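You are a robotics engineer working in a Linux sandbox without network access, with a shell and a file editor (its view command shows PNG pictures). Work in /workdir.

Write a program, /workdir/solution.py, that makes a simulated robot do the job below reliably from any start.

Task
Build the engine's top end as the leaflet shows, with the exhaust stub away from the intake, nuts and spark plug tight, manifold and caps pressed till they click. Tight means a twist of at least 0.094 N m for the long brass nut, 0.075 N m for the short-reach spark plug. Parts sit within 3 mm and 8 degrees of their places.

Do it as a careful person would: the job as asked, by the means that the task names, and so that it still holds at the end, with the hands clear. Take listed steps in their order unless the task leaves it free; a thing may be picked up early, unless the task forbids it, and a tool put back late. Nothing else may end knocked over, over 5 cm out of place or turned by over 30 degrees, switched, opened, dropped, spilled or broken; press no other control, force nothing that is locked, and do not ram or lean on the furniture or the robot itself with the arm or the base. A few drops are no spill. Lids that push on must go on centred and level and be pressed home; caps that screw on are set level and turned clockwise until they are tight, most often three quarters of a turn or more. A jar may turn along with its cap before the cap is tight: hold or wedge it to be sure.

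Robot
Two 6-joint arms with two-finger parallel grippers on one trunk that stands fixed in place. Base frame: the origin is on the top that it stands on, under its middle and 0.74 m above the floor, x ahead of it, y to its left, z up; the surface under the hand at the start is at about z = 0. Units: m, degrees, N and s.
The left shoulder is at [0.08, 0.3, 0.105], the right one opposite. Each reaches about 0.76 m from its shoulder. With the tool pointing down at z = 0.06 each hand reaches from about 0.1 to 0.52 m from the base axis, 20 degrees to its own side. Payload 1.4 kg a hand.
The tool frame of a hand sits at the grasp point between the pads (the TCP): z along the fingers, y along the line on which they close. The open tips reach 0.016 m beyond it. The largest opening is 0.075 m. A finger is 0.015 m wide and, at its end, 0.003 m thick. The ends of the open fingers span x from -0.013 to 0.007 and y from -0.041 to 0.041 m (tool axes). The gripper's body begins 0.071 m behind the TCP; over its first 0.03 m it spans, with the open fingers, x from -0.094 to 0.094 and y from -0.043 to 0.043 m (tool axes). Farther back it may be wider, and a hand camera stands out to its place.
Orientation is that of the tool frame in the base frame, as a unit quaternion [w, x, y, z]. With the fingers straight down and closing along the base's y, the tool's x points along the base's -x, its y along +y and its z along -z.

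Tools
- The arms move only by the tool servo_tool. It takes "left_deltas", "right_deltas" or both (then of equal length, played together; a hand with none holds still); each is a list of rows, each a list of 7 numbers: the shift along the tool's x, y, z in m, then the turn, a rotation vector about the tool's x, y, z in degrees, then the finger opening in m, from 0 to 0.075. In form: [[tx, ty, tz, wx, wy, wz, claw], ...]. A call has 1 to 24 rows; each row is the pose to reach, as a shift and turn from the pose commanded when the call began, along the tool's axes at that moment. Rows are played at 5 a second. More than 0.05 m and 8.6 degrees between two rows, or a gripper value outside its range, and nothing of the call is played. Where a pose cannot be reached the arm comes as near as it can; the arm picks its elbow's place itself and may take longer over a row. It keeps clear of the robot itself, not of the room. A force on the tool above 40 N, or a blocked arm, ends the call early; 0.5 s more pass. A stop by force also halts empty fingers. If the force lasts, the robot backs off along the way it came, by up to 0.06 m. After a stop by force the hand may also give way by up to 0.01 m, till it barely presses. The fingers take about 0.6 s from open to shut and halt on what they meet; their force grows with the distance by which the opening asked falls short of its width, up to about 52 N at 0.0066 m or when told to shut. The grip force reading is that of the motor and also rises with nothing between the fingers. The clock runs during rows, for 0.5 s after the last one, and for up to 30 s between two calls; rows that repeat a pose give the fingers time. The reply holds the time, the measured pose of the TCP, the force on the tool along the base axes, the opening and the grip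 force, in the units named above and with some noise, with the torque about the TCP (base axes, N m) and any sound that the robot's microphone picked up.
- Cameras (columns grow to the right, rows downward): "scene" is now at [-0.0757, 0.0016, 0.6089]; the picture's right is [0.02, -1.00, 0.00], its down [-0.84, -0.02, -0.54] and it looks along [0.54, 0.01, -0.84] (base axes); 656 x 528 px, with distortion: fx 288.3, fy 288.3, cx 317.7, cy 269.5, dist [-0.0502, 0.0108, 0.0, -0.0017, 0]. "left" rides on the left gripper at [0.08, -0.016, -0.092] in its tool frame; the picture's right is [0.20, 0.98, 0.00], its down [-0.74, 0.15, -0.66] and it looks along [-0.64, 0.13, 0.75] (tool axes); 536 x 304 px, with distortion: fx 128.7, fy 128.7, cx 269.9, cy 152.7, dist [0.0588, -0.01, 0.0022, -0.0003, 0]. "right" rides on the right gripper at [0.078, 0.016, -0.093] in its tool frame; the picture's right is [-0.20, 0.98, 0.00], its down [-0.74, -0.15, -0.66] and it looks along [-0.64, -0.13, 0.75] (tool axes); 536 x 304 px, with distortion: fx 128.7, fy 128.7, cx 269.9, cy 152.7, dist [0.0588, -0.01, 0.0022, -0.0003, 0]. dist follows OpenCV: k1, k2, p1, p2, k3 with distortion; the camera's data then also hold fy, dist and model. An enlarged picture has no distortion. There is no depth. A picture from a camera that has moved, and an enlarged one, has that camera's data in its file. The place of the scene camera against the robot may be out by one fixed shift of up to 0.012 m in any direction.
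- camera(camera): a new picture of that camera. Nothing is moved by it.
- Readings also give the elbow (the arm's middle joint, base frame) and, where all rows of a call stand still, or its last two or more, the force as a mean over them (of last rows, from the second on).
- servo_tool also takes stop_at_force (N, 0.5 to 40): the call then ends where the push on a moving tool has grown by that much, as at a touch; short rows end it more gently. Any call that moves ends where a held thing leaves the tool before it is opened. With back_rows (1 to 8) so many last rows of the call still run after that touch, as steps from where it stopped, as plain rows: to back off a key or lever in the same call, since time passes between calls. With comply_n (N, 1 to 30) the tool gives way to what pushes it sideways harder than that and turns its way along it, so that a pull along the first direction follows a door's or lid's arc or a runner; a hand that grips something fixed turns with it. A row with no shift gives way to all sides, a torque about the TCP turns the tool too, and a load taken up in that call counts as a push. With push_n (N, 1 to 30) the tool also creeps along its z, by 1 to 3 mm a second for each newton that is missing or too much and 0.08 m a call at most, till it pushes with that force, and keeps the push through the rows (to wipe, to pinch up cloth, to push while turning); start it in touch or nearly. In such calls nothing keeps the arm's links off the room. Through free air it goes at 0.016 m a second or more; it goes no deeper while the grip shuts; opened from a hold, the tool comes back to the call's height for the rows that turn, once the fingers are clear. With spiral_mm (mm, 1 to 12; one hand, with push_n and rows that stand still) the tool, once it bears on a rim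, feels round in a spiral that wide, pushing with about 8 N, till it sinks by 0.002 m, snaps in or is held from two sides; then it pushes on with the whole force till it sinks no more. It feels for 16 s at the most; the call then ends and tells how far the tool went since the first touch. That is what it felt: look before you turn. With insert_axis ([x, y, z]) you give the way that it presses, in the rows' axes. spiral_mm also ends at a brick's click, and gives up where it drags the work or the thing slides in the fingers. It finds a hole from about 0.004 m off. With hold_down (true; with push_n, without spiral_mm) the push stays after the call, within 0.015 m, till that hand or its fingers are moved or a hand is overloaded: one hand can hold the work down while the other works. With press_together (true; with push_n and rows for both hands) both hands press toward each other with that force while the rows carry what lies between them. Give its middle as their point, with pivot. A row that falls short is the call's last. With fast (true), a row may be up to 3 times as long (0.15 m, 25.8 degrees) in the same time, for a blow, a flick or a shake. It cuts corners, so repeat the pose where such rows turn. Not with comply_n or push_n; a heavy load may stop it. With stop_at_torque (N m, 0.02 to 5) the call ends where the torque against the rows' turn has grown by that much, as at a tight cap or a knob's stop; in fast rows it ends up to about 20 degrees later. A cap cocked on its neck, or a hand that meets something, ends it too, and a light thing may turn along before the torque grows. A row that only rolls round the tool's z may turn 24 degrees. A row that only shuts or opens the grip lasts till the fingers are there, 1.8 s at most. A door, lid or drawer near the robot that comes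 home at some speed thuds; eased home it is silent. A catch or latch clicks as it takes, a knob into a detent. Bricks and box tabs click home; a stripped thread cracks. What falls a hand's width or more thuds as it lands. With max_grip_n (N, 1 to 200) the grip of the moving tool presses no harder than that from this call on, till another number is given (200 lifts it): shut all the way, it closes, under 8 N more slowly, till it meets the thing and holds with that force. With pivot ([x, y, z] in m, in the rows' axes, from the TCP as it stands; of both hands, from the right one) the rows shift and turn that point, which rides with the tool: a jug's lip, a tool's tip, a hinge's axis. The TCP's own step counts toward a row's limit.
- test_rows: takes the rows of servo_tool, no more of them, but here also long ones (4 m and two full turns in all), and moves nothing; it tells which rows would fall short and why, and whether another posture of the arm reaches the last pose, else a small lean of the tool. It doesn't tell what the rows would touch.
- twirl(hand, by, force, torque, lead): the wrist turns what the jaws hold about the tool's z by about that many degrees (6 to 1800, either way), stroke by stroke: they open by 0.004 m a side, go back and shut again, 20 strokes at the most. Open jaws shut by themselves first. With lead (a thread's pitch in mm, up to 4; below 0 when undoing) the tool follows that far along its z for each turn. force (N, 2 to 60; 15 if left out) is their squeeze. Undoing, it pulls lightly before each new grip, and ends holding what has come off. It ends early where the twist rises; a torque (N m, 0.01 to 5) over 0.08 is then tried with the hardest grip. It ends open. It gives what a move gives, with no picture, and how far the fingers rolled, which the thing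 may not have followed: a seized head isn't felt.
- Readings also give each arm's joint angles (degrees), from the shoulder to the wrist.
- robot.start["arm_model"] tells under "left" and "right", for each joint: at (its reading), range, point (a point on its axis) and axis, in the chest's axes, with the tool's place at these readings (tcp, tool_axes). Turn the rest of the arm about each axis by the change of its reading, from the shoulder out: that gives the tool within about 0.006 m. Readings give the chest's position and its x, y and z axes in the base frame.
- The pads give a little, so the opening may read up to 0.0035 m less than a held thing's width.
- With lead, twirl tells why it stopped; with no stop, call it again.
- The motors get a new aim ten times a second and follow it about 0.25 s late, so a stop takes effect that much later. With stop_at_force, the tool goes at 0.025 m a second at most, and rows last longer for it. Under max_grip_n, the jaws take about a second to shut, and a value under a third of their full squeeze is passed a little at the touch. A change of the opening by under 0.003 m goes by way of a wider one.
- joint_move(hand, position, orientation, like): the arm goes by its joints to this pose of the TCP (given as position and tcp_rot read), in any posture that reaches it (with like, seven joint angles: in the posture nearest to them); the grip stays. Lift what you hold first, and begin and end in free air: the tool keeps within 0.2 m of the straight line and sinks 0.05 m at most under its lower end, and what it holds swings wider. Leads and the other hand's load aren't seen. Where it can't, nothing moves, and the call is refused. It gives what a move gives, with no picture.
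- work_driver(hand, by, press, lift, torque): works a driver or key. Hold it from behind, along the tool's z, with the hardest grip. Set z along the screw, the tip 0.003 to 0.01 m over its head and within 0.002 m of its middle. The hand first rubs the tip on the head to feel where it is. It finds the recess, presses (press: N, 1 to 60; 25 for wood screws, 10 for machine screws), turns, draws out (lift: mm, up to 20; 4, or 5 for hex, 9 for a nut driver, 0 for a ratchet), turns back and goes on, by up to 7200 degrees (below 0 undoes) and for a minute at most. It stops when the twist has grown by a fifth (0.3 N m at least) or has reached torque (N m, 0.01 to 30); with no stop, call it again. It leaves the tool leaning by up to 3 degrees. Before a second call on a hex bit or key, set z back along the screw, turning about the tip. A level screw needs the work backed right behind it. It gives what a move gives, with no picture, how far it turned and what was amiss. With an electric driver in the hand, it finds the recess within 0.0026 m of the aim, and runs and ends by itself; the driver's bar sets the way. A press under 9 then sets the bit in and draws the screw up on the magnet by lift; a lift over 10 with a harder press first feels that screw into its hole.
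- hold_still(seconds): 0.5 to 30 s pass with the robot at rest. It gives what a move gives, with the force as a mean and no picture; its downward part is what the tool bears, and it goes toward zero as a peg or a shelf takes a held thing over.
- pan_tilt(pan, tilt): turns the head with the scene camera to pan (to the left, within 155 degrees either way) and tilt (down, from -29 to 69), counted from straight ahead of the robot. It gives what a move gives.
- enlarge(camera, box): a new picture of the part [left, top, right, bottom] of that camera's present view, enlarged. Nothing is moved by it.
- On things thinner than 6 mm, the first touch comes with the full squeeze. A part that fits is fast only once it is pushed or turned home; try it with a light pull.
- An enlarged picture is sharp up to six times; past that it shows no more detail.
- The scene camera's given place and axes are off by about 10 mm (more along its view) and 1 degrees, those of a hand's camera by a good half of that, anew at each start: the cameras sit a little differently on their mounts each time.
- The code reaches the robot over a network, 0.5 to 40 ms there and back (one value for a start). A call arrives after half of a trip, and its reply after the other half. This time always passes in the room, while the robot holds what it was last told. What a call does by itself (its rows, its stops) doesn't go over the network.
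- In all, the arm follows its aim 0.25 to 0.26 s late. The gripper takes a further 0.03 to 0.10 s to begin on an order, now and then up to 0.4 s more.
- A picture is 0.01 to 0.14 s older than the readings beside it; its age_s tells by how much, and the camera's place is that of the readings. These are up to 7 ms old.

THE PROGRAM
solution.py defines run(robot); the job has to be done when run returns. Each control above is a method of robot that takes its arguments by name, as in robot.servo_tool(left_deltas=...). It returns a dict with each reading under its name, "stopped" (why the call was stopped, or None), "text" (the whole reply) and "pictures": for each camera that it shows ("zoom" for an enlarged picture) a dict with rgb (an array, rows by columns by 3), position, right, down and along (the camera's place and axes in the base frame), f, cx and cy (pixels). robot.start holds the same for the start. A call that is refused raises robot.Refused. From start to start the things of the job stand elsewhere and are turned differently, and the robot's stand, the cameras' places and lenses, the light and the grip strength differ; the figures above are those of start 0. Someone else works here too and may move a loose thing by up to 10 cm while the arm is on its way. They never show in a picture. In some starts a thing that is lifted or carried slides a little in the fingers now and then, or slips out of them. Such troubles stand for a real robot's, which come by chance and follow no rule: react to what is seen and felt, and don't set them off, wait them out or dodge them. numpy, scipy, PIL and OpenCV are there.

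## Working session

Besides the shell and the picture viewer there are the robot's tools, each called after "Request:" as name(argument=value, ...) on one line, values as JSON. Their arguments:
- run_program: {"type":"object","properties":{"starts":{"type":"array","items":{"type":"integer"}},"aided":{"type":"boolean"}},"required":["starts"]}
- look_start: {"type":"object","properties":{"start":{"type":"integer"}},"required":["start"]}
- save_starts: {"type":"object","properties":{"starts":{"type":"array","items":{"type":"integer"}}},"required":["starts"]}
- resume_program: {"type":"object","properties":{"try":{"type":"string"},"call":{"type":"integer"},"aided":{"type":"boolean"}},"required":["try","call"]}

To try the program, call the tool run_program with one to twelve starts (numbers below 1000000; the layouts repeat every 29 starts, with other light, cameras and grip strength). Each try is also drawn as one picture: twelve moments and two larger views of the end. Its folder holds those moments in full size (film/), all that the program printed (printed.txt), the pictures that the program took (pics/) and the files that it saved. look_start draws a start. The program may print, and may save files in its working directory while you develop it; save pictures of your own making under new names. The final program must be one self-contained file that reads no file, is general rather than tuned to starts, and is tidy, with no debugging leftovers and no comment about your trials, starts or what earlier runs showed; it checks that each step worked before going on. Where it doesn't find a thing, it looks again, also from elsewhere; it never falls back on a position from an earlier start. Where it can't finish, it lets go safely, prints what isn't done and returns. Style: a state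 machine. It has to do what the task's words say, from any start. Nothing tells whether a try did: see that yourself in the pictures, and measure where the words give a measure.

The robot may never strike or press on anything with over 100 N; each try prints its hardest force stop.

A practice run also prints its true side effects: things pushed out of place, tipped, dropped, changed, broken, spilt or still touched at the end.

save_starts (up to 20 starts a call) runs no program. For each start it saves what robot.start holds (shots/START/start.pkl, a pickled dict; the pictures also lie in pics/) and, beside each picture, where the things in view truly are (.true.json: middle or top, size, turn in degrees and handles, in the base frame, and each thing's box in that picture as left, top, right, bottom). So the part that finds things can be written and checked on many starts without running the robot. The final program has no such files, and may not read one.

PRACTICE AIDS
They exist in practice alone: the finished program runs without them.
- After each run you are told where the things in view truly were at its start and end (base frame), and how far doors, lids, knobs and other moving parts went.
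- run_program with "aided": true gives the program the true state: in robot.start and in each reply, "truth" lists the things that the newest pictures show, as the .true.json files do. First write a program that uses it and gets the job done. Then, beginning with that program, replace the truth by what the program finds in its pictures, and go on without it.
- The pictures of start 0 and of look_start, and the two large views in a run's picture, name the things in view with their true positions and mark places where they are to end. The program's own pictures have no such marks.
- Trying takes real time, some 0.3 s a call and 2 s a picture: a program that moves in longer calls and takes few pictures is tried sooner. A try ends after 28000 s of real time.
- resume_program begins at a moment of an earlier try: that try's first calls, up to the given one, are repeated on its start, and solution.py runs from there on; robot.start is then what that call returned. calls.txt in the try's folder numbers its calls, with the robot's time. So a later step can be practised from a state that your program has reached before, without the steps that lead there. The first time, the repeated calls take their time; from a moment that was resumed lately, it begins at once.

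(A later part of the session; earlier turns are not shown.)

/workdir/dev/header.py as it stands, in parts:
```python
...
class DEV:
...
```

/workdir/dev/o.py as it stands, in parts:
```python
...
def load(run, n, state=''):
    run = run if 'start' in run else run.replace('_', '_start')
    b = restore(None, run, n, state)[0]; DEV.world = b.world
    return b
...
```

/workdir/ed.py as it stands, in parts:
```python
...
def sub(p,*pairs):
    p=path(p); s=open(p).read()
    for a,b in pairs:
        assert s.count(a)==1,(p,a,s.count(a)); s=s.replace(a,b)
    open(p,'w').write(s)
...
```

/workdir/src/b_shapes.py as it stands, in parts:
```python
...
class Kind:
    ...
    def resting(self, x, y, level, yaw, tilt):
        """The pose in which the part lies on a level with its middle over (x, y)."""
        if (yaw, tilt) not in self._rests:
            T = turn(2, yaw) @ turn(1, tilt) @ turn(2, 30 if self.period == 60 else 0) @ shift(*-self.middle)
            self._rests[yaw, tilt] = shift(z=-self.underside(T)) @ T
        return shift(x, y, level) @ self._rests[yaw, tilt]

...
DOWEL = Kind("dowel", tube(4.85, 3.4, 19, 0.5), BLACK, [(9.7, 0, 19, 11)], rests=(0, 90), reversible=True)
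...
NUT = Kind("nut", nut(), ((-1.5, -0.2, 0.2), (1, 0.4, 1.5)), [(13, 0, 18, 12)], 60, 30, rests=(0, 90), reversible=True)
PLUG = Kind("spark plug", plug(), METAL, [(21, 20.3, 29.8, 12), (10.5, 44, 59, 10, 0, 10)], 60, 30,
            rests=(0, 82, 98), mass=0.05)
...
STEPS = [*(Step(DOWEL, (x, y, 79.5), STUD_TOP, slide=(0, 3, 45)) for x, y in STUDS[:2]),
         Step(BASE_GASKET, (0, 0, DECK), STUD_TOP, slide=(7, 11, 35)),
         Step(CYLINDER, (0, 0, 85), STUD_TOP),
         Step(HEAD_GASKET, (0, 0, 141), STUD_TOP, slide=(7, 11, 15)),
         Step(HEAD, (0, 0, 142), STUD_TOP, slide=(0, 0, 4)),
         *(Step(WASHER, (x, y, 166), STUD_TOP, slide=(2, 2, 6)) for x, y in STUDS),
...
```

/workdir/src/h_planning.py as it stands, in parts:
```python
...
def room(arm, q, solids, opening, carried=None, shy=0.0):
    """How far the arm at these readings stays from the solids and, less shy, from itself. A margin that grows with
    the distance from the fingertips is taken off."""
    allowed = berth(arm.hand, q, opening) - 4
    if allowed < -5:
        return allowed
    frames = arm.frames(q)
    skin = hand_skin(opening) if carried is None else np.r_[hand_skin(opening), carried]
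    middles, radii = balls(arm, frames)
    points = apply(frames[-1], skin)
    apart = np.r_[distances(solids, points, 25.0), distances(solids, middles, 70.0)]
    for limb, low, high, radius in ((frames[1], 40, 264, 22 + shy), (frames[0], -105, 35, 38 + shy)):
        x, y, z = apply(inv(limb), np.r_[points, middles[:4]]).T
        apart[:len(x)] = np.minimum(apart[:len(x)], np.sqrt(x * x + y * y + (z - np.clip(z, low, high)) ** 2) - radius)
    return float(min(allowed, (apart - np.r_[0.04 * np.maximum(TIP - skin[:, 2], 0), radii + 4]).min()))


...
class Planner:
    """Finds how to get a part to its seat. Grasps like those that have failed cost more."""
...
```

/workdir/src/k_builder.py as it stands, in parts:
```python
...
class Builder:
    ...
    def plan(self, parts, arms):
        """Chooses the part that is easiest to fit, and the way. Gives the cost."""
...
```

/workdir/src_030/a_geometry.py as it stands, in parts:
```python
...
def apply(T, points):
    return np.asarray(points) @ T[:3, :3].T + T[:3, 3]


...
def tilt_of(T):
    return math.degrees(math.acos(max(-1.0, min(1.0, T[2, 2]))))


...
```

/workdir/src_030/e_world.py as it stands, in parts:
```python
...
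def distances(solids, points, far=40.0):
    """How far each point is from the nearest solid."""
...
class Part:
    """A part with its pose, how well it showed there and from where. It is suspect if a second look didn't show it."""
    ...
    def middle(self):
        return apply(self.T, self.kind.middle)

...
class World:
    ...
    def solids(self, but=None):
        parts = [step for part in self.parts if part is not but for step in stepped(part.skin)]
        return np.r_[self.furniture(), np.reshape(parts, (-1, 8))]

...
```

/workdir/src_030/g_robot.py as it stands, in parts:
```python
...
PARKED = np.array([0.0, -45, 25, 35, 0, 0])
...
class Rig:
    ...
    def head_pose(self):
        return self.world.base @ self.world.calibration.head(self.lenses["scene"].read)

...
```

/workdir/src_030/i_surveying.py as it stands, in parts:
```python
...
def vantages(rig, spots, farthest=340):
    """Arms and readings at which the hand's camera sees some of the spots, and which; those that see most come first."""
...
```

```bash
cd /workdir && cat src/g_robot.py; grep -h looked runs/030_*/notes.txt | head -20
```

```text
# ---------------------------------------------------------------- the robot

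PARKED = np.array([0.0, -45, 25, 35, 0, 0])
READY = np.array([0.0, -5, 0, 70, 0, 0])


class Setback(Exception):
    """A move or a check didn't come out as meant."""


class Rig:
    """The robot with its latest readings, its two arms and its scene camera."""

    def __init__(self, robot, world):
        self.robot, self.world, self.readings = robot, world, robot.start
        self.lenses = {name: View(picture) for name, picture in robot.start["pictures"].items()}
        self.heard = []
        self.arms = [Arm(self, hand) for hand in SIDE]

    def call(self, name, **arguments):
        try:
            reply = getattr(self.robot, name)(**arguments)
        except self.robot.Refused as refusal:
            raise Setback(f"{name} was refused: {refusal}") from refusal
        called(name, arguments, reply)  #D
        if "time" in reply:
            self.readings = reply
        self.heard += re.findall("[a-z]+", str(reply.get("heard", "")))
        return reply

    def enlarge(self, camera, pixel, f):
        """A picture with about that focal length round a pixel of the camera's whole view."""
        lens = self.lenses[camera]
        size = np.array([lens.width, lens.height], float)
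        half = size / 2 / min(max(f / lens.f, 1.0), 6.0)
        middle = np.clip(pixel, half, size - half)
        box = np.r_[middle - half, middle + half].tolist()
        view = View(self.call("enlarge", camera=camera, box=box)["pictures"]["zoom"])
        view.number = DEV.n  #D
        return view

    def park(self):
        for arm in self.arms:
            arm.park()

    def onlookers(self, arm, point, reach):
        """Pictures of what is within reach of a point of the engine from the scene camera and from the idle hand."""
        views = [self.scene(self.scene_pixel(point), 2200)]
        anchor(self.world, views[0], self.head_pose)
        arm.other.watch()
        views.append(arm.other.look(point, 38000 / reach))
        return views

    def stands(self):
        base = self.world.base
        return [(POLE, base)] + [(PEDESTAL, base @ shift(*foot(hand)[:2])) for hand in SIDE]

    def head_pose(self):
        return self.world.base @ self.world.calibration.head(self.lenses["scene"].read)

    def scene(self, pixel, f):
        view = self.enlarge("scene", pixel, f)
        view.T = self.head_pose()
        view.near = self.stands() + [body for arm in self.arms for body in arm.bodies()]
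        return view

    def scene_pixel(self, point):
        return self.lenses["scene"].pixels(apply(inv(self.head_pose()), point))


class Arm:
    """One arm: its readings, the pose that it was last told, its camera and the part in its fingers."""

    def __init__(self, rig, hand):
        self.rig, self.hand, self.world = rig, hand, rig.world
        self.q = self.aim = self.sent = joints(hand, self._read())
        self.adrift = self.watching = False
        self.claw, self.trim = self.opening, np.zeros(3)
        self.given_mount = self.mount = inv(self._read()) @ rig.lenses[hand].read
        self.held = self.grip = None

    def _read(self):
        w, *v = self.rig.readings[self.hand + "_tcp_rot"]
        R = rot(unit(np.array(v, float)) * 2 * math.degrees(math.atan2(norm(v), w)))
        return pose(R, 1000 * np.array(self.rig.readings[self.hand + "_position"]))

    def _arrive(self, T, aims):
        q = joints(self.hand, T)
        self.world.calibration.moved(self.hand, aims + np.linspace(self.q - aims[0], q - aims[-1], len(aims)))
        self.q = q

    @property
    def other(self):
        return next(arm for arm in self.rig.arms if arm is not self)

    @property
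    def opening(self):
        return 1000 * self.rig.readings[self.hand + "_grip_width"]

    @property
    def load(self):
        return self.held.kind.mass if self.held else 0.0

    @property
    def carried(self):
        return apply(self.grip, self.held.kind.skin) if self.held else None

    def frames(self, q):
        return self.world.calibration.frames(self.hand, q, self.load)

    def reading(self, T):
        return self.world.calibration.reading(self.hand, T, self.load)

    @property
    def tool(self):
        return self.frames(self.q)[-1]

    def camera_pose(self):
        return self.tool @ self.mount

    def bodies(self):
        frames = self.frames(self.q)
        return [(LIMB, frames[1]), (LIMB, frames[2] @ turn(1, 76)), (WRIST, frames[-1]),
                (LENS, frames[-1] @ self.mount), (fingers(self.opening), frames[-1]),
                *([(self.held.kind.shape, frames[-1] @ self.grip)] if self.held else [])]

    def look(self, point, f):
        pixel = self.rig.lenses[self.hand].pixels(apply(inv(self.camera_pose()), point))
        view = self.rig.enlarge(self.hand, pixel, f)
        self._arrive(view.read @ inv(self.given_mount), [self.aim] * 2)
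        view.T, view.wood = self.camera_pose(), self.rig.lenses[self.hand].wood
        own = [body for body in self.bodies() if body[0] not in (WRIST, LENS)]
        view.near = self.rig.stands() + self.other.bodies() + own
        return view

    # -- moving

    def deflection(self, q, weight):
        """How far a weight (kg) in the hand bends the soft joints."""
        frames = chain(self.hand, q)
        return np.degrees((burden(frames, weight) - burden(frames, 0)) / STIFFNESS)

    def _deltas(self, path, claws):
        """The rows for readings, with turns that run on steadily past half a turn."""
        back, rows, turned = inv(chain(self.hand, self.sent)[-1]), [], np.zeros(3)
        for q, claw in zip(path, claws):
            D = back @ chain(self.hand, q)[-1]
            turned = min(rotvec(D), rotvec(D) - 360 * unit(rotvec(D)), key=lambda each: norm(each - turned))
            rows.append(np.r_[D[:3, 3] / 1000, turned, np.clip(claw / 1000, 0, 0.075)].tolist())
        return {self.hand + "_deltas": rows}

    def play(self, path, claws=None, **options):
        """Sends joint readings as rows, and raises a setback where the robot stops short."""
        claws, self.watching = [self.claw] * len(path) if claws is None else claws, False
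        for first in range(0, len(path), 24):
            aims = [self.aim, *path[first:first + 24]]
            braced = [np.clip(q - self.deflection(q, self.load), *np.add(LIMITS, [[-1.5], [1.5]])) for q in aims[1:]]
            deltas = self._deltas(braced, claws[first:])
            self.aim, self.sent, self.claw = aims[-1], braced[-1], claws[first + len(braced) - 1]
            try:
                reply = self.rig.call("servo_tool", **deltas, **options)
                self._arrive(self._read(), aims)
                if reply["stopped"] or "out of reach" in reply["text"]:
                    raise Setback(reply["stopped"] or "a pose is out of reach")
            except Setback:
                self.steady()
                raise

    def steady(self):
        """Tells the robot to stay where it is, so that what it aims at is known again after a stop."""
        self.aim = self.sent = self.q
        T = chain(self.hand, self.q)[-1]
        half = math.radians(norm(rotvec(T))) / 2
        try:
            self.rig.call("joint_move", hand=self.hand, position=(T[:3, 3] / 1000).tolist(),
                          orientation=[math.cos(half), *(math.sin(half) * unit(rotvec(T))).tolist()])
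            self._arrive(self._read(), [self.aim] * 2)
            self.adrift = False
        except Setback as setback:
            note("not steadied", setback)  #D
            self.adrift = True

    def rows(self, corners, step, swing=8.0):
        """Readings that lead from the present aim through the corners in steps that one row can take."""
        path = []
        for a, b in zip([self.aim, *corners], corners):
            poses = [chain(self.hand, a + share * (b - a))[-1] for share in np.linspace(0, 1, 7)]
            moves = np.array([gap(A, B) for A, B in zip(poses, poses[1:])])
            size = max(np.linalg.norm(moves[:, :3], axis=1).max() / step, np.linalg.norm(moves[:, 3:], axis=1).max() / swing)
            count = int(6 * size) + 1
            path += [a + (b - a) * (k + 1) / count for k in range(count)]
        return path

    def travel(self, goal, claw=None):
        """Goes to joint readings by a way that is clear of everything."""
        if self.adrift:
            self.steady()
        if claw is not None and claw < self.opening - 3 and berth(self.hand, goal, self.opening) < 30:
            self.jaws(claw)
        alone = not self.other.watching or goal is PARKED
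        corners = route(self, goal, alone)
        if not corners and not alone:
            self.other.park()
            corners = route(self, goal, True)
        if not corners:
            raise Setback("there is no clear way")
        path = self.rows(corners, 45.0)
        last = path[-2] if len(path) > 1 else self.aim
        self.claw, self.trim = self.claw if claw is None else claw, np.zeros(3)
        self.play(path[:-1] + [0.4 * last + 0.6 * goal, 0.1 * last + 0.9 * goal, goal])
        if norm(gap(self.tool, self.frames(goal)[-1])[:3]) > 15:
            self.steady()
            raise Setback("the arm didn't get where it was sent")

    def told(self, T):
        """The readings to ask for so that the tool comes to a pose."""
        q = self.reading(shift(*self.trim) @ T)
        if leeway(q) < -1.5:
            raise Setback("a pose is out of reach")
        return q

    def bearing(self, T, force):
        """The readings to ask for so that the tool, held up at a pose, presses down with that force (N)."""
        q = self.told(T)
        return q + self.deflection(q, force / 9.81)

    def move(self, T, step=20.0, **options):
        """Goes straight to a pose, slowing toward the end. Gives what is left of the way."""
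        start = shift(*-self.trim) @ self.frames(self.aim)[-1]
        way = gap(start, T)
        count = int(max(norm(way[:3]) / step, norm(way[3:]) / 5) + 1.4)
        shares = 1 - np.linspace(1, 0, count + 1)[1:] ** 1.5
        self.play([self.told(nudged(start, share * way)) for share in shares], **options)
        return gap(self.tool, T)[:3]

    def settle(self, T, sideways=0.6, upright=1.0, tries=5, step=20.0):
        """Goes to a pose in free air and makes up for the joints' friction."""
        for _ in range(tries):
            left = self.move(T, step)
            if norm(left[:2]) < sideways and abs(left[2]) < upright:
                break
            self.trim = np.clip(self.trim + 0.7 * left, -8, 8)
        note("settled", _ + 1, left, "trim", self.trim)  #D
        return left

    def jaws(self, opening, **options):
        self.play([self.aim] * 2, [opening] * 2, **options)

    def park(self):
        if np.abs(self.aim - PARKED).max() > 3:
            self.travel(PARKED)

    def make_way(self, point):
        """Folds the arm away, unless it is watching the engine from well beside that point."""
        if not self.watching or SIDE[self.hand] * (self.tool[1, 3] - point[1]) < 190:
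            self.park()

    def watch(self):
        """Holds the camera beside the engine."""
        if not self.watching:
            side = SIDE[self.hand]
            self.travel(self.told(shift(40, 240 * side - 20, 170) @ turn(2, -50 * side) @ turn(1, -45) @ DOWN), 20)
            anchor(self.world, self.look((0, -15, 90), 330), self.camera_pose)
            self.watching = True
46 59s looked 3 323
53 72s looked 5 207
55 85s looked 1 168
61 100s looked 3 122
63 111s looked 1 122
63 111s looked 0 122
629 1132s looked 3 340
637 1146s looked 6 213
641 1164s looked 2 139
645 1186s looked 1 105
649 1202s looked 1 80
653 1212s looked 2 53
657 1219s looked 3 42
661 1228s looked 3 37
664 1243s looked 1 34
667 1249s looked 2 32
670 1265s looked 1 30
673 1275s looked 1 29
676 1285s looked 1 28
676 1285s looked 0 0
```

```bash
cd /workdir && cat > tmp/t.py <<'E'
exec(open('/workdir/dev/o.py').read())
b=load('032_21',42,'SEARCH')
for a in b.rig.arms: print(room(a,PARKED,b.world.solids(),20,shy=18))
t=time.time(); v=vantages(b.rig,b.world.unseen); print(len(v), time.time()-t)
E
python3 tmp/t.py; PYTHONPATH=. python3 - <<'E'
from ed import *
sub('h',("distances(solids, middles, 70.0)]","distances(solids, middles, radii.max() + 25.0)]"))
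E
python3 tmp/t.py; sed -n 60,248p src/b_shapes.py; cat dev/why.py
```

```text
6.0
6.0
0 0.3420398235321045
20.64
20.64
0 0.3193490505218506
             for z, front, rear, pad, back, bevel in sections]
    return loft(rings + [np.broadcast_to(rings[-1].mean(0), (4, 3))], 2).where(lambda x, y, z: z > -50)


FINGER = finger()
TIP = 17.0
TOE = np.array([(x, y, TIP) for x in (-6.5, -3, 0, 3, 6) for y in (0, 3)])
FINGER_SKIN = np.r_[TOE, [p for p in FINGER.dots(3.0) if 2 < p[2] < 15], [p for p in FINGER.dots(6.0) if p[2] <= 2]]
PALM = block(92, 88, -92, -61, step=100).at(-42)
PALM_SKIN = PALM.dots(10.0)
WRIST = PALM + prism(circle(40, -205, 8), -92, 200).at(-44) + block(80, 30, -112, -88, step=100).at(35)
LENS = block(40, 40, -28, -2, step=100)
LIMB = lathe([(0, -45), (45, -45), (45, 300), (0, 300)], 8, 400)
PEDESTAL = prism(circle(50, 0, 8), 140, 400)
POLE = loft([circle(20, 100, 8), circle(20, 550, 8) - (68, 0, 0)], 500) + prism(circle(52, 0, 8), 50, 400)


def fingers(opening):
    one = FINGER.at(0, opening / 2)
    return one + one.moved(np.diag([1.0, -1, 1, 1]))


def toes(opening):
    one = TOE + (0, opening / 2, 0)
    return np.r_[one, one * (1, -1, 1)]


def hand_skin(opening):
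    one = FINGER_SKIN + (0, opening / 2, 0)
    return np.r_[one, one * (1, -1, 1), PALM_SKIN]


# ---------------------------------------------------------------- the parts

Hold = collections.namedtuple("Hold", "width bottom top depth aside price", defaults=[0.0, 0.0])
Hold.__doc__ = """A band round a part for the pads, how deep the tips go past its top, how far beside the axis, and
how much less it is liked than the part's first hold."""


class Kind:
    """A sort of part. Its frame lies in the middle of its underside as it is fitted.

    tints: the least and most of its colour (see tint); period: the turn about its axis that leaves it the same (0 if
    it is round); facets: the same for where it can be gripped; rests: the tilts about y at which it can lie;
    reversible: either end may go down."""

    def __init__(self, name, shape, tints, holds, period=0, facets=None, rests=(0,), reversible=False, mass=0.01,
                 squeeze=200):
        self.name, self.shape, self.tints, self.period = name, shape, np.array(tints), period
        self.holds = [Hold(*each) for each in holds]
        self.facets = period if facets is None else facets
        self.rests, self.reversible, self.mass, self.squeeze = rests, reversible, mass, squeeze
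        self.corners = np.unique(shape.faces.reshape(-1, 3).round(2), axis=0)
        self.height = float(self.corners[:, 2].max())
        self.middle = np.array([0, 0, self.height / 2])
        self.radius = float(np.linalg.norm(self.corners - self.middle, axis=1).max())
        self.skin = shape.dots(max(4.0, self.radius / 7))
        self._sketches, self._rests = {}, {}

    def sketch(self, eye):
        """A rough outline as seen from an eye given in the part's frame."""
        key = tuple(np.round(6 * unit(eye - self.middle)))
        if key not in self._sketches:
            points, along = outline(self.shape, np.eye(4), self.middle + 300 * unit(np.array(key)), most=200)
            every = max(1, len(points) // 48)
            self._sketches[key] = points[::every], along[::every]
        return self._sketches[key]

    def resting(self, x, y, level, yaw, tilt):
        """The pose in which the part lies on a level with its middle over (x, y)."""
        if (yaw, tilt) not in self._rests:
            T = turn(2, yaw) @ turn(1, tilt) @ turn(2, 30 if self.period == 60 else 0) @ shift(*-self.middle)
            self._rests[yaw, tilt] = shift(z=-self.underside(T)) @ T
        return shift(x, y, level) @ self._rests[yaw, tilt]

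    def tilt(self, T):
        """How far the part is from standing as it is fitted."""
        return 90 - abs(90 - tilt_of(T)) if self.reversible else tilt_of(T)

    def underside(self, T):
        return float(apply(T, self.corners)[:, 2].min())


def tube(outer, inner, height, bevel):
    return lathe([(inner, 0), (outer - bevel, 0), (outer, bevel), (outer, height - bevel), (outer - bevel, height),
                  (inner, height), (inner, 0)], 24, 1.2)


def cup(outer, inner, height):
    return lathe([(0, height - 2), (inner, height - 2), (inner, 0), (outer, 0), (outer, height - 1),
                  (outer - 1, height), (0, height)], 32, 2).where(lambda x, y, z: (z < 1) | (np.hypot(x, y) > inner + 0.2))


def stud_holes(radius, z):
    return sum(rim(circle(radius, z, 16)).at(y, x) for x, y in STUDS)


def gasket(bore, hole):
    return block(78, 58, 0, 1, 7) + rim(circle(bore, 1, 48)) + stud_holes(hole, 1)


STUB = lathe([(9.5, 39), (9.5, 54), (0, 54)], step=1).moved(shift(z=21) @ turn(1, 90))


def cylinder():
    holes = rim(circle(17, 0, 48)) + stud_holes(5.1, 0)
    return (block(78, 58, 0, 56, 7).where(lambda x, y, z: (z < 0.1) | (z > 55.9)) + STUB
            + holes.at(z=56) + holes.moved(turn(0, 180)))


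def head():
    bosses = sum(lathe([(7.8, 7), (7.8, 23.6), (3.5, 23.6), (3.5, 7)], 16).at(y, x) for x, y in STUDS)
    bosses += lathe([(13.2, 7), (13.2, 23.8), (7.2, 23.8), (7.2, 7)], 32)
    fins = sum(block(76, 1.6, 7, 22.4, step=8).at(0, 7.1 * k) for k in (-1.5, -0.5, 0.5, 1.5))
    return block(78, 58, 0, 7, 7) + (bosses + fins).where(lambda x, y, z: z > 22.3) + stud_holes(3.5, 0).moved(turn(0, 180))


def plug():
    return (lathe([(0, 0), (5.5, 0), (6.1, 0.7), (6.1, 11.2), (9.5, 11.2), (9.5, 20.3)], step=2)
            + prism(circle(12.1, 20.3, 6), 29.8, 2).moved(turn(2, 30))
            + lathe([(5.8, 29.8), (5.1, 59), (4.2, 60.3), (2.5, 60.3), (2.5, 68), (0, 68)], 16, 2))


def reed():
    wedge = loft([oblong(0, 0, 0), oblong(2.4, 22.3, 0), oblong(16.5, 22.3, 20)], 1)
    petal = rim(oblong(14.8, 18.5, 0), 1.5).moved(shift(4.4, 0, 8.2) @ turn(1, 109.4))
    wedge += petal + petal.moved(turn(2, 180))
    return wedge + lathe([(0, 20), (16, 20), (16, 22.7), (11, 22.7), (11, 35), (8.1, 35), (8.1, 22.7)], 32, 2)


def manifold():
    return lathe([(11.5, 17), (18.2, 11), (18.2, 0), (22, 0), (22, 13), (13.6, 19.5), (13.6, 34), (11.5, 34),
                  (11.5, 17)], 32).where(lambda x, y, z: (z < 0.1) | (z > 33.9) | (np.hypot(x, y) > np.interp(z, (11, 19.5), (21, 13))))


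def nut():
    hole = rim(circle(3.2, 0, 16))
    return prism(circle(7.5, 0, 6), 18, 1.2).moved(turn(2, 30)) + hole.at(z=18) + hole.moved(turn(0, 180))


METAL, BLACK = ((-0.7, -0.4, -0.6), (3, 0.0, -0.05)), ((-4, -0.5, -0.6), (-0.25, 0.0, -0.05))
DOWEL = Kind("dowel", tube(4.85, 3.4, 19, 0.5), BLACK, [(9.7, 0, 19, 11)], rests=(0, 90), reversible=True)
BASE_GASKET = Kind("base gasket", gasket(18.3, 5.2), ((-1, -1.2, -0.3), (1, -0.35, 0.3)), [(58, 0, 1, 6, 22)], 180,
                   rests=(0, 11), reversible=True, squeeze=25)
CYLINDER = Kind("cylinder", cylinder(), METAL, [(58, 0, 56, 20)], 360, 180, rests=(0, -90, 180), mass=0.42)
HEAD_GASKET = Kind("head gasket", gasket(17.2, 3.4), ((-1.5, -0.3, -0.5), (2, 0.8, 1)), [(58, 0, 1, 6)], 180,
                   rests=(0, 11), reversible=True, squeeze=25)
HEAD = Kind("head", head(), BLACK, [(58, 0, 7, 7)], 180, rests=(0, 90, 180), mass=0.15)
WASHER = Kind("washer", tube(7.5, 3.4, 3, 0.4), METAL, [(15, 0, 3, 5, -2.5)], rests=(0, 27, 90), reversible=True)
NUT = Kind("nut", nut(), ((-1.5, -0.2, 0.2), (1, 0.4, 1.5)), [(13, 0, 18, 12)], 60, 30, rests=(0, 90), reversible=True)
PLUG = Kind("spark plug", plug(), METAL, [(21, 20.3, 29.8, 12), (10.5, 44, 59, 10, 0, 10)], 60, 30,
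            rests=(0, 82, 98), mass=0.05)
SUPPRESSOR = Kind("suppressor cap", cup(10, 6.5, 43), ((-1.5, 0.2, 0.15), (1, 1.1, 1.5)), [(20, 0, 43, 18)],
                  rests=(0, 90, 180))
REED = Kind("reed valve", reed(), ((-1.5, -0.4, -0.6), METAL[1]), [(21, 22.7, 35, 9), (32, 20, 22.7, 6.5, 0, 1)],
            180, 0, rests=(0, 54, 112, 180))
MANIFOLD = Kind("manifold", manifold(), BLACK, [(27.2, 19.5, 34, 12), (44, 0, 13, 11, 0, 1)], rests=(0, 90, 112, 180))
DUST_CAP = Kind("red cap", cup(17.5, 14, 11.5), ((-1.5, 0.55, -0.5), (1, 2, 0.25)), [(35, 0, 11.5, 9)],
                rests=(0, 90, 180))


Thread = collections.namedtuple("Thread", "depth pitch tight")
Thread.__doc__ = """How far over its seat a thread takes, its pitch and the twist (N m) at which it is tight."""


class Step:
    """A part's place on the engine, the height at which its underside first meets its guide, and either its thread
    or the least, the best and the most that it is left to slide down by itself. A part that clicks home is pressed on
    its top with the fingertips so far apart. Below the safe height it can't fall off."""

    def __init__(self, kind, place, entry, thread=None, slide=(0, 0, 0), tips=None, yaw=90):
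        self.kind, self.seat, self.entry = kind, shift(*place) @ turn(2, yaw), entry - place[2]
        self.thread, self.slide, self.tips, self.clicks = thread, slide, tips, tips is not None
        self.safe = 9 if kind is REED else min(self.entry - 6, slide[2] + 20)


STEPS = [*(Step(DOWEL, (x, y, 79.5), STUD_TOP, slide=(0, 3, 45)) for x, y in STUDS[:2]),
         Step(BASE_GASKET, (0, 0, DECK), STUD_TOP, slide=(7, 11, 35)),
         Step(CYLINDER, (0, 0, 85), STUD_TOP),
         Step(HEAD_GASKET, (0, 0, 141), STUD_TOP, slide=(7, 11, 15)),
         Step(HEAD, (0, 0, 142), STUD_TOP, slide=(0, 0, 4)),
         *(Step(WASHER, (x, y, 166), STUD_TOP, slide=(2, 2, 6)) for x, y in STUDS),
         *(Step(NUT, (x, y, 169), STUD_TOP, Thread(6.0, 1.0, 0.094)) for x, y in STUDS),
         Step(PLUG, (0, 0, 154.8), 166, Thread(5.2, 1.25, 0.075)),
         Step(SUPPRESSOR, (0, 0, 184.5), 222.8, slide=(3, 3, 11), tips=0),
         Step(REED, (0, INTAKE_Y, 59.5), INTAKE_TOP, slide=(0, 0, 8), yaw=0),
         Step(MANIFOLD, (0, INTAKE_Y, 74.2), 94.5, slide=(2, 2, 6), tips=20),
         Step(DUST_CAP, (0, INTAKE_Y, 99.3), 108, slide=(3, 3, 3), tips=0)]
KINDS = (CYLINDER, HEAD, BASE_GASKET, HEAD_GASKET, MANIFOLD, DUST_CAP, SUPPRESSOR, PLUG, REED, NUT, WASHER, DOWEL)
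exec(open('/workdir/dev/o.py').read())
for a in sys.argv[1:]:
    run,n,st=a.split(':'); b=load(run,int(n),st); W=b.world
    for p in W.loose(b.step.kind)[:2]:
        P=Planner(W,b.rig.arms,b.step,p,[]); o=P.options(p.T); t=time.time(); c,g,s=P.plan(p.T); t=time.time()-t
        ok=[g for g in o[::max(1,len(o)//150)] if g.fitted(P.solids)<1e9]
        print(a,p.kind.name,'%.2f'%p.score,p.middle,'tilt %.0f yaw %.0f under %.1f unrest %.1f'%(tilt_of(p.T),yaw_of(p.T),p.kind.underside(p.T),unrest(P.solids,p.kind,p.T)),'opts',len(o),'ok',len(ok),'leans',sorted({abs(g.lean) for g in ok})[:3],'=> %.1f'%c,g and (g.arm.hand,g.lean,g.why,round(g.span-g.width),'%.1f'%g.whole_cost),s and ('%.0f'%tilt_of(s.T),s.T[:2,3],'%.1f'%s.whole_cost),'%.1fs'%t)
```

View /workdir/runs/032_start20/film.png

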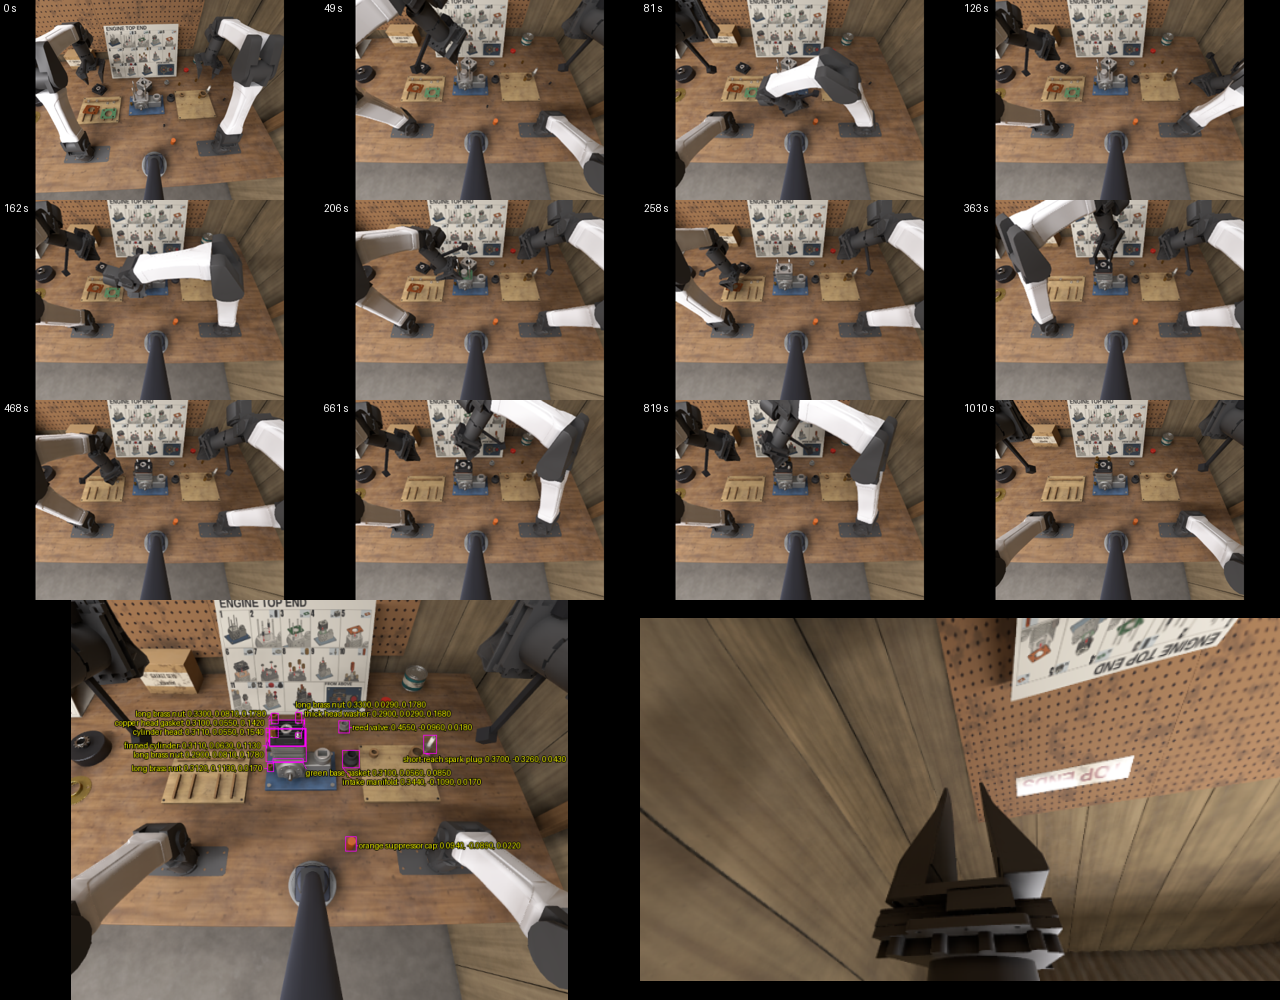

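```bash
cd /workdir && cat > tmp/t.py <<'E'
exec(open('/workdir/dev/o.py').read())
DEV.out=lambda s:None
extra={20:[],21:[(PLUG,.416,-.063,0,172)],23:[(DOWEL,.416,.138,0,0)],25:[(NUT,.161,-.328,0,153)],26:[(NUT,.347,-.047,8,118)],27:[(NUT,.361,-.459,0,51)]}
for s,ex in extra.items():
    b=load('032_%d'%s,42,'CHOOSE'); W=b.world
    W.parts=[p for p in W.parts if not (p.kind is DOWEL and tilt_of(p.T)>45)]
    new=[]
    for k,x,y,l,yaw in ex:
        q=apply(W.base,(1000*x,1000*y,0)); p=Part(k,k.resting(q[0],q[1],l,yaw,0),.7,b.rig.head_pose()[:3,3]); W.parts.append(p); new.append(p)
        t=time.time(); v=vantages(b.rig,p.middle[None]); print(s,'vantages',len(v),'%.1fs'%(time.time()-t))
    for p in [p for p in W.parts if p in new or np.hypot(*p.middle[:2])<135 and p.kind.radius<40]:
        i=max(i for i,st in enumerate(STEPS) if st.kind is p.kind)
        out=[]
        for n in (0,i):
            built=[Part(st.kind,st.seat,1,p.eye) for st in STEPS[:n]]
            for x in built: x.fitted=True
            keep=W.parts; W.parts=[x for x in keep if x is p or not any(x.kind is y.kind for y in built)]+built
            t=time.time(); c,g,st=Planner(W,b.rig.arms,STEPS[i],p,[]).plan(p.T); W.parts=keep
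            out.append('%.1f %s %s %.0fs'%(c,g and (g.arm.hand,g.lean,g.why,round(g.whole_cost)),bool(st),time.time()-t))
        print(s,p.kind.name,p.middle,'\n    '+'\n    '.join(out))
E
python3 tmp/t.py; sed -n 1,58p src/b_shapes.py
```

```text
20 nut [ 2.6 58.4 17. ] 
    6.0 ('left', -45, 'spare 14 shallow 0 slide 1 lift -6.0 bite 4.8 tips 6.7', 3) False 2s
    inf None False 6s
21 vantages 0 0.6s
21 spark plug [105.5 -17.3  34. ] 
    2.5 ('right', -20, 'spare 14 shallow 0 slide 0 lift -17.8 bite 6.0 tips 25.0', 1) False 1s
    2.5 ('right', -20, 'spare 14 shallow 0 slide 0 lift -17.8 bite 6.0 tips 30.8', 1) False 1s
23 vantages 1 0.6s
23 suppressor cap [-108.7  -66.3   21.5] 
    1.9 ('left', -25, 'spare 14 shallow 0 slide 0 lift -25.0 bite 8.3 tips 24.8', 1) False 1s
    1.9 ('left', -25, 'spare 14 shallow 0 slide 0 lift -25.0 bite 8.3 tips 40.0', 1) False 1s
23 dowel [105.4  32.9   9.5] 
    1.8 ('left', 20, 'spare 14 shallow 0 slide 0 lift -7.8 bite 5.2 tips 37.2', 1) False 1s
    1.8 ('left', 20, 'spare 14 shallow 0 slide 0 lift -7.8 bite 5.2 tips 37.2', 1) False 0s
25 vantages 0 0.4s
25 nut [-149.3 -332.5    9. ] 
    7.4 ('right', 10, 'spare 14 shallow 0 slide 0 lift -5.9 bite 5.3 tips 40.0', 1) True 2s
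    7.4 ('right', 10, 'spare 14 shallow 0 slide 0 lift -5.9 bite 5.3 tips 40.0', 1) True 2s
26 vantages 0 0.4s
26 nut [-94.7 -61.8   9. ] 
    2.9 ('left', -25, 'spare 14 shallow 0 slide 0 lift -6.0 bite 6.0 tips 40.0', 1) False 1s
    2.9 ('left', -25, 'spare 14 shallow 0 slide 0 lift -6.0 bite 6.0 tips 40.0', 1) False 1s
26 nut [  36.4 -101.8   17. ] 
    7.5 ('right', 10, 'spare 14 shallow 0 slide 0 lift -5.9 bite 5.3 tips 5.2', 1) True 3s
    7.9 ('left', -5, 'spare 14 shallow 0 slide 0 lift -6.0 bite 5.9 tips 6.0', 1) True 2s
27 vantages 0 0.3s
27 manifold [ 88.4 -38.8  17. ] 
    0.8 ('right', -5, 'spare 14 shallow 0 slide 0 lift -22.0 bite 5.9 tips 18.0', 1) False 1s
    0.8 ('right', 0, 'spare 14 shallow 0 slide 0 lift -22.0 bite 5.5 tips 18.6', 1) False 1s
27 suppressor cap [-126.6  -24.8   21.5] 
    2.0 ('right', -30, 'spare 14 shallow 0 slide 0 lift -25.0 bite 8.2 tips 38.4', 1) False 0s
    2.0 ('right', -30, 'spare 14 shallow 0 slide 0 lift -25.0 bite 8.2 tips 40.0', 1) False 0s
27 dowel [-62.1 -19.1  17.5] 
    2.3 ('left', 25, 'spare 14 shallow 0 slide 0 lift -7.8 bite 5.2 tips 7.9', 1) False 1s
    2.3 ('left', 25, 'spare 14 shallow 0 slide 0 lift -7.8 bite 5.2 tips 7.9', 1) False 1s
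27 nut [  50.7 -463.6    9. ] 
    2.9 ('right', -25, 'spare 14 shallow 0 slide 0 lift -6.0 bite 6.0 tips 40.0', 1) False 0s
    2.9 ('right', -25, 'spare 14 shallow 0 slide 0 lift -6.0 bite 6.0 tips 40.0', 1) False 0s


# ---------------------------------------------------------------- the bench
# Its frame lies on the table under the bore: x away from the robot, the intake toward -y.

DECK, STUD_TOP, INTAKE_TOP, INTAKE_Y = 84.0, 178.0, 79.5, -82.0
STUDS = ((20, -26), (-20, 26), (20, 26), (-20, -26))
CORNERS = tuple(itertools.product((-1, 1), repeat=2))


def crankcase():
    crank = shift(z=43.8) @ turn(1, -90)
    pieces = [block(124, 190, 0, 8, step=4).at(0, -25),
              block(58.2, 78.2, 78, DECK, 7).where(lambda x, y, z: z > 83),
              block(52.3, 74.7, 8, 78, 4),
              lathe([(16.5, DECK), (16.5, 119.5), (14.5, 121.2), (0, 121.2)], 32),
              (lathe([(22, 56), (22, 73.5), (17.8, 73.5), (17.8, INTAKE_TOP), (0, INTAKE_TOP)], 32)
               + rim(oblong(17.4, 23.6, INTAKE_TOP))).at(0, INTAKE_Y),
              block(41.5, 105, 8, 56, 5).at(0, -52.5).where(lambda x, y, z: z < 52),
              lathe([(0, -51.4), (32.5, -51.4), (32.5, -36), (0, -36)], 32).moved(crank),
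              lathe([(31.1, 26), (31.1, 33), (0, 33)], 32).moved(crank),
              lathe([(13.7, 33), (13.7, 41), (0, 41)]).moved(crank),
              lathe([(5.5, 41), (5.5, 56), (0, 56)], 12).moved(crank)]
    pieces += [prism(circle(6.2, 8, 6), 12).at(51.2 * a, 84.2 * b - 25).where(lambda x, y, z: z > 11.9)
               for a, b in CORNERS]
    stud = lathe([(3, DECK), (3, STUD_TOP - 1.8), (2, STUD_TOP), (0, STUD_TOP)], 16, 1.5)
    return pieces + [stud.at(x, y).where(lambda x, y, z: abs(z - STUD_TOP + 1.8) > 0.1) for x, y in STUDS]


def boards():
    pieces = [block(7, 190, 9, 17).at(34.4, 230.4)]
    for x, y, length, width in ((-17.9, 230.4, 165, 220), (-7.8, -290.3, 185, 200)):
        pieces.append(block(length, width, 0, 9, step=3).at(x, y).where(lambda x, y, z: z > 8))
        pieces += [prism(circle(3.3, 9, 12), 10.4).at(x + a * (length / 2 - 7), y + b * (width / 2 - 7))
                   for a, b in CORNERS]
    pieces += [block(75, 5.8, 9, 17).at(-52.8, y) for y in (154.4, 196.6, 264.6, 306.8)]
    return pieces + [prism(circle(3, 9, 12), 15).at(-14.8, y) for y in (-220.7, -270.7)]


HOLDERS = ((50, -230.3, 13.4, 7.2, 21.5), (45, -350.4, 20.5, 14.2, 29.7))
RINGS = [lathe([(outer, 9), (outer, top), (inner, top), (inner, 9)]).at(x, y) for x, y, outer, inner, top in HOLDERS]
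FIXTURES = crankcase() + boards()
BENCH = sum(FIXTURES + RINGS)
NEIGHBOURS = [block(120, 220, 0, 100).at(372, 420), prism(circle(42, 0), 70).at(360, -408),
              prism(circle(58, 0), 85).at(68, 600), prism(circle(52, 0), 35).at(-58, 603),
              block(2000, 100, 0, 2000, step=2000).at(0, -686), block(100, 2000, 0, 2000, step=2000).at(475, 0)]
TABLE = block(3000, 3000, -40, 0, step=3000)
LEAFLET = block(300, 427, -4, 0, step=10).at(150).moved(turn(1, -60)).where(lambda x, y, z: z > 1.732 * x - 0.1)
FOOTING = [lathe([(50, 0), (50, 8), (0, 8)], 32).where(lambda x, y, z: z > 7.9)] + [
    block(68, 200, 0, 2, 8).at(60, y).where(lambda x, y, z: (z > 1.9) & (abs(y) < 255)) for y in (-300, 300)]


# ---------------------------------------------------------------- the hand

def finger():
    """One finger in the tool's frame, with its pad on y = 0."""
    sections = ((-60, 8.0, -70.5, 4.4, 23.6, 2.6), (-49.0, 8.0, -65.5, 3.4, 23.6, 2.6), (-11.5, 5.3, -30.0, 0.8, 7.6, -0.5),
                (3.6, 5.5, -16.8, 0.0, 5.0, 0), (12.0, 5.5, -8.8, 0, 3.4, 0), (16, 5.5, -5.4, 0, 3.1, 0))
```

```bash
cd /workdir && grep -n -A32 "^def hidden" src/a_geometry.py; grep -n -A18 "def search" src_017/k*.py; grep -n -A16 "def vantages" src_017/i*.py; for r in runs/024_* runs/030_*; do echo $r $(grep -E "looked" $r/notes.txt | awk '{print $4"/"$5}' | tr '\n' ' '); done
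```

```text
188:def hidden(points, eye, bodies, slack=0.7):
189-    """Which of the points lie behind one of the bodies, each a (shape, pose), as seen from the eye."""
190-    rays = (points - eye).astype(np.float32)
191-    rays *= 1 - slack / np.linalg.norm(rays, axis=1, keepdims=True)
192-    covered = np.zeros(len(points), bool)
193-    for shape, T in bodies:
194-        faces = shape.faces - apply(inv(T), eye)
195-        depth = (faces[:, 0] * shape.normals).sum(1)
196-        front = depth < 0
197-        faces = faces[front]
198-        own = rays @ T[:3, :3].astype(np.float32)
199-        inside = own @ (shape.normals[front] / depth[front, None]).T.astype(np.float32) > 1
200-        walls = np.cross(faces, np.roll(faces, -1, 1)).astype(np.float32)
201-        for k in range(4):
202-            inside &= own @ walls[:, k].T <= 0
203-        covered |= inside.any(1)
204-    return covered
205-
206-
207-def outline(shape, T, eye, others=(), most=500):
208-    """The edge points of a shape that show from the eye, and their directions, in the shape's frame."""
209-    point, along, first, second = shape.edges.transpose(1, 0, 2)
210-    sight = apply(inv(T), eye) - point
211-    a, b = (first * sight).sum(1) > 0, (second * sight).sum(1) > 0
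212-    chosen = np.flatnonzero((a != b) | (a & ((first * second).sum(1) < 0.85)))
213-    if len(chosen) > most:
214-        chosen = chosen[np.linspace(0, len(chosen) - 1, most).astype(int)]
215-    chosen = chosen[~hidden(apply(T, point[chosen]), eye, [(shape, T), *others])]
216-    return point[chosen], along[chosen]
91:    def search(self):
92-        """Looks with a hand's camera at parts that showed faintly and, while one is missing, where no picture has."""
93-        world, doubts = self.world, self.world.doubts
94-        blind = world.unseen[:0] if world.complete else world.unseen
95-        if not doubts and not len(blind):
96-            return State.CHOOSE
97-        views, seen = look_out(self.rig, np.array([*(part.middle for part in doubts), *blind]))
98-        world.unseen = np.delete(world.unseen, np.flatnonzero(seen[len(doubts):]), 0)
99-        note("looked", len(views), len(world.unseen))  #D
100-        for part in itertools.compress(doubts, seen):
101-            part.score = CLEAR
102-            if views:
103-                confirm(world, max(views, key=lambda view: view.inside(part.middle)), part)
104-        for kind in KINDS:
105-            discover(world, views, kind, open_ground(world))
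106-        return State.SEARCH
107-
108-    def peer(self):
109-        """Looks from close by at a part that seems to be beyond gripping."""
120:def vantages(rig, spots, farthest=340):
121-    """Arms and readings at which the hand's camera sees some of the spots, and which; those that see most come first."""
122-    world = rig.world
123-    solids, bodies, found = world.solids(), world.bodies() + rig.stands(), []
124-    for arm, swing, reach, roll in itertools.product(rig.arms, range(-125, 126, 25), (190, 320, 450), (0, -55, 55, -110, 110)):
125-        x, y, _ = apply(world.base, foot(arm.hand) + reach * turn(2, swing)[:3, 0])
126-        q = arm.reading(facing(arm, np.array([x, y, 0]), 0, 125, 8, roll))
127-        if leeway(q) > 2 and room(arm, q, solids, 20) > 16:
128-            lens, tool = copy.copy(rig.lenses[arm.hand]), arm.frames(q)[-1]
129-            lens.T, lens.near = tool @ arm.mount, [(fingers(0), tool)]
130-            worth = 1.6 - np.linalg.norm(spots - lens.eye, axis=1) / farthest
131-            if worth @ in_sight(lens, spots, [], farthest) > 0.7 * max((each[0] for each in found), default=0):
132-                seen = in_sight(lens, spots, bodies, farthest)
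133-                found.append((worth @ seen, arm, q, seen))
134-    return [each[1:] for each in sorted(found, key=lambda each: -each[0]) if each[0] > 0]
135-
136-
runs/024_start11 3/341 3/178 1/178 1/178 1/178 0/178
runs/024_start12 3/343 3/176 2/135 2/94 0/94
runs/024_start14 1/517 0/517
runs/024_start15 4/337 3/169 3/120 3/78
runs/024_start2 1/490
runs/024_start5 3/355 5/242 2/186 0/186 3/360 4/245 1/198 2/154 2/113 2/83 3/56 1/56 3/48 1/48 1/42 1/37 2/34 2/32 1/30 1/29 0/0
runs/024_start6 0/494
runs/024_start7
runs/030_start1 3/323 5/207 1/168 3/122 1/122 0/122 3/340 6/213 2/139 1/105 1/80 2/53 3/42 3/37 1/34 2/32 1/30 1/29 1/28 0/0 4/2433 5/2014 5/1618 0/1618
runs/030_start11 3/341 3/178 1/178 1/178 1/178 0/178
runs/030_start16 3/345 3/179 2/121 3/78 1/45 3/38 3/31 1/28 1/26 1/25 1/24 0/0 3/375 3/207 2/148 2/94 3/46 2/38 3/32 1/28 2/26 1/24 1/24 0/0 4/369 3/203 2/147 3/93 3/45 3/39 3/33 1/29 1/26 2/24 0/0 8/2547 6/2132 8/1749 6/1466 6/1169 5/953 0/953
runs/030_start17 3/355 3/194 4/141 1/101 2/66 0/523
runs/030_start18 1/509 0/509
runs/030_start19 3/357 3/194 2/147 2/103
runs/030_start3 3/345 6/223 2/183 3/138 2/98 1/98 0/98 3/381 5/261
runs/030_start4 3/326 1/326 0/326
```

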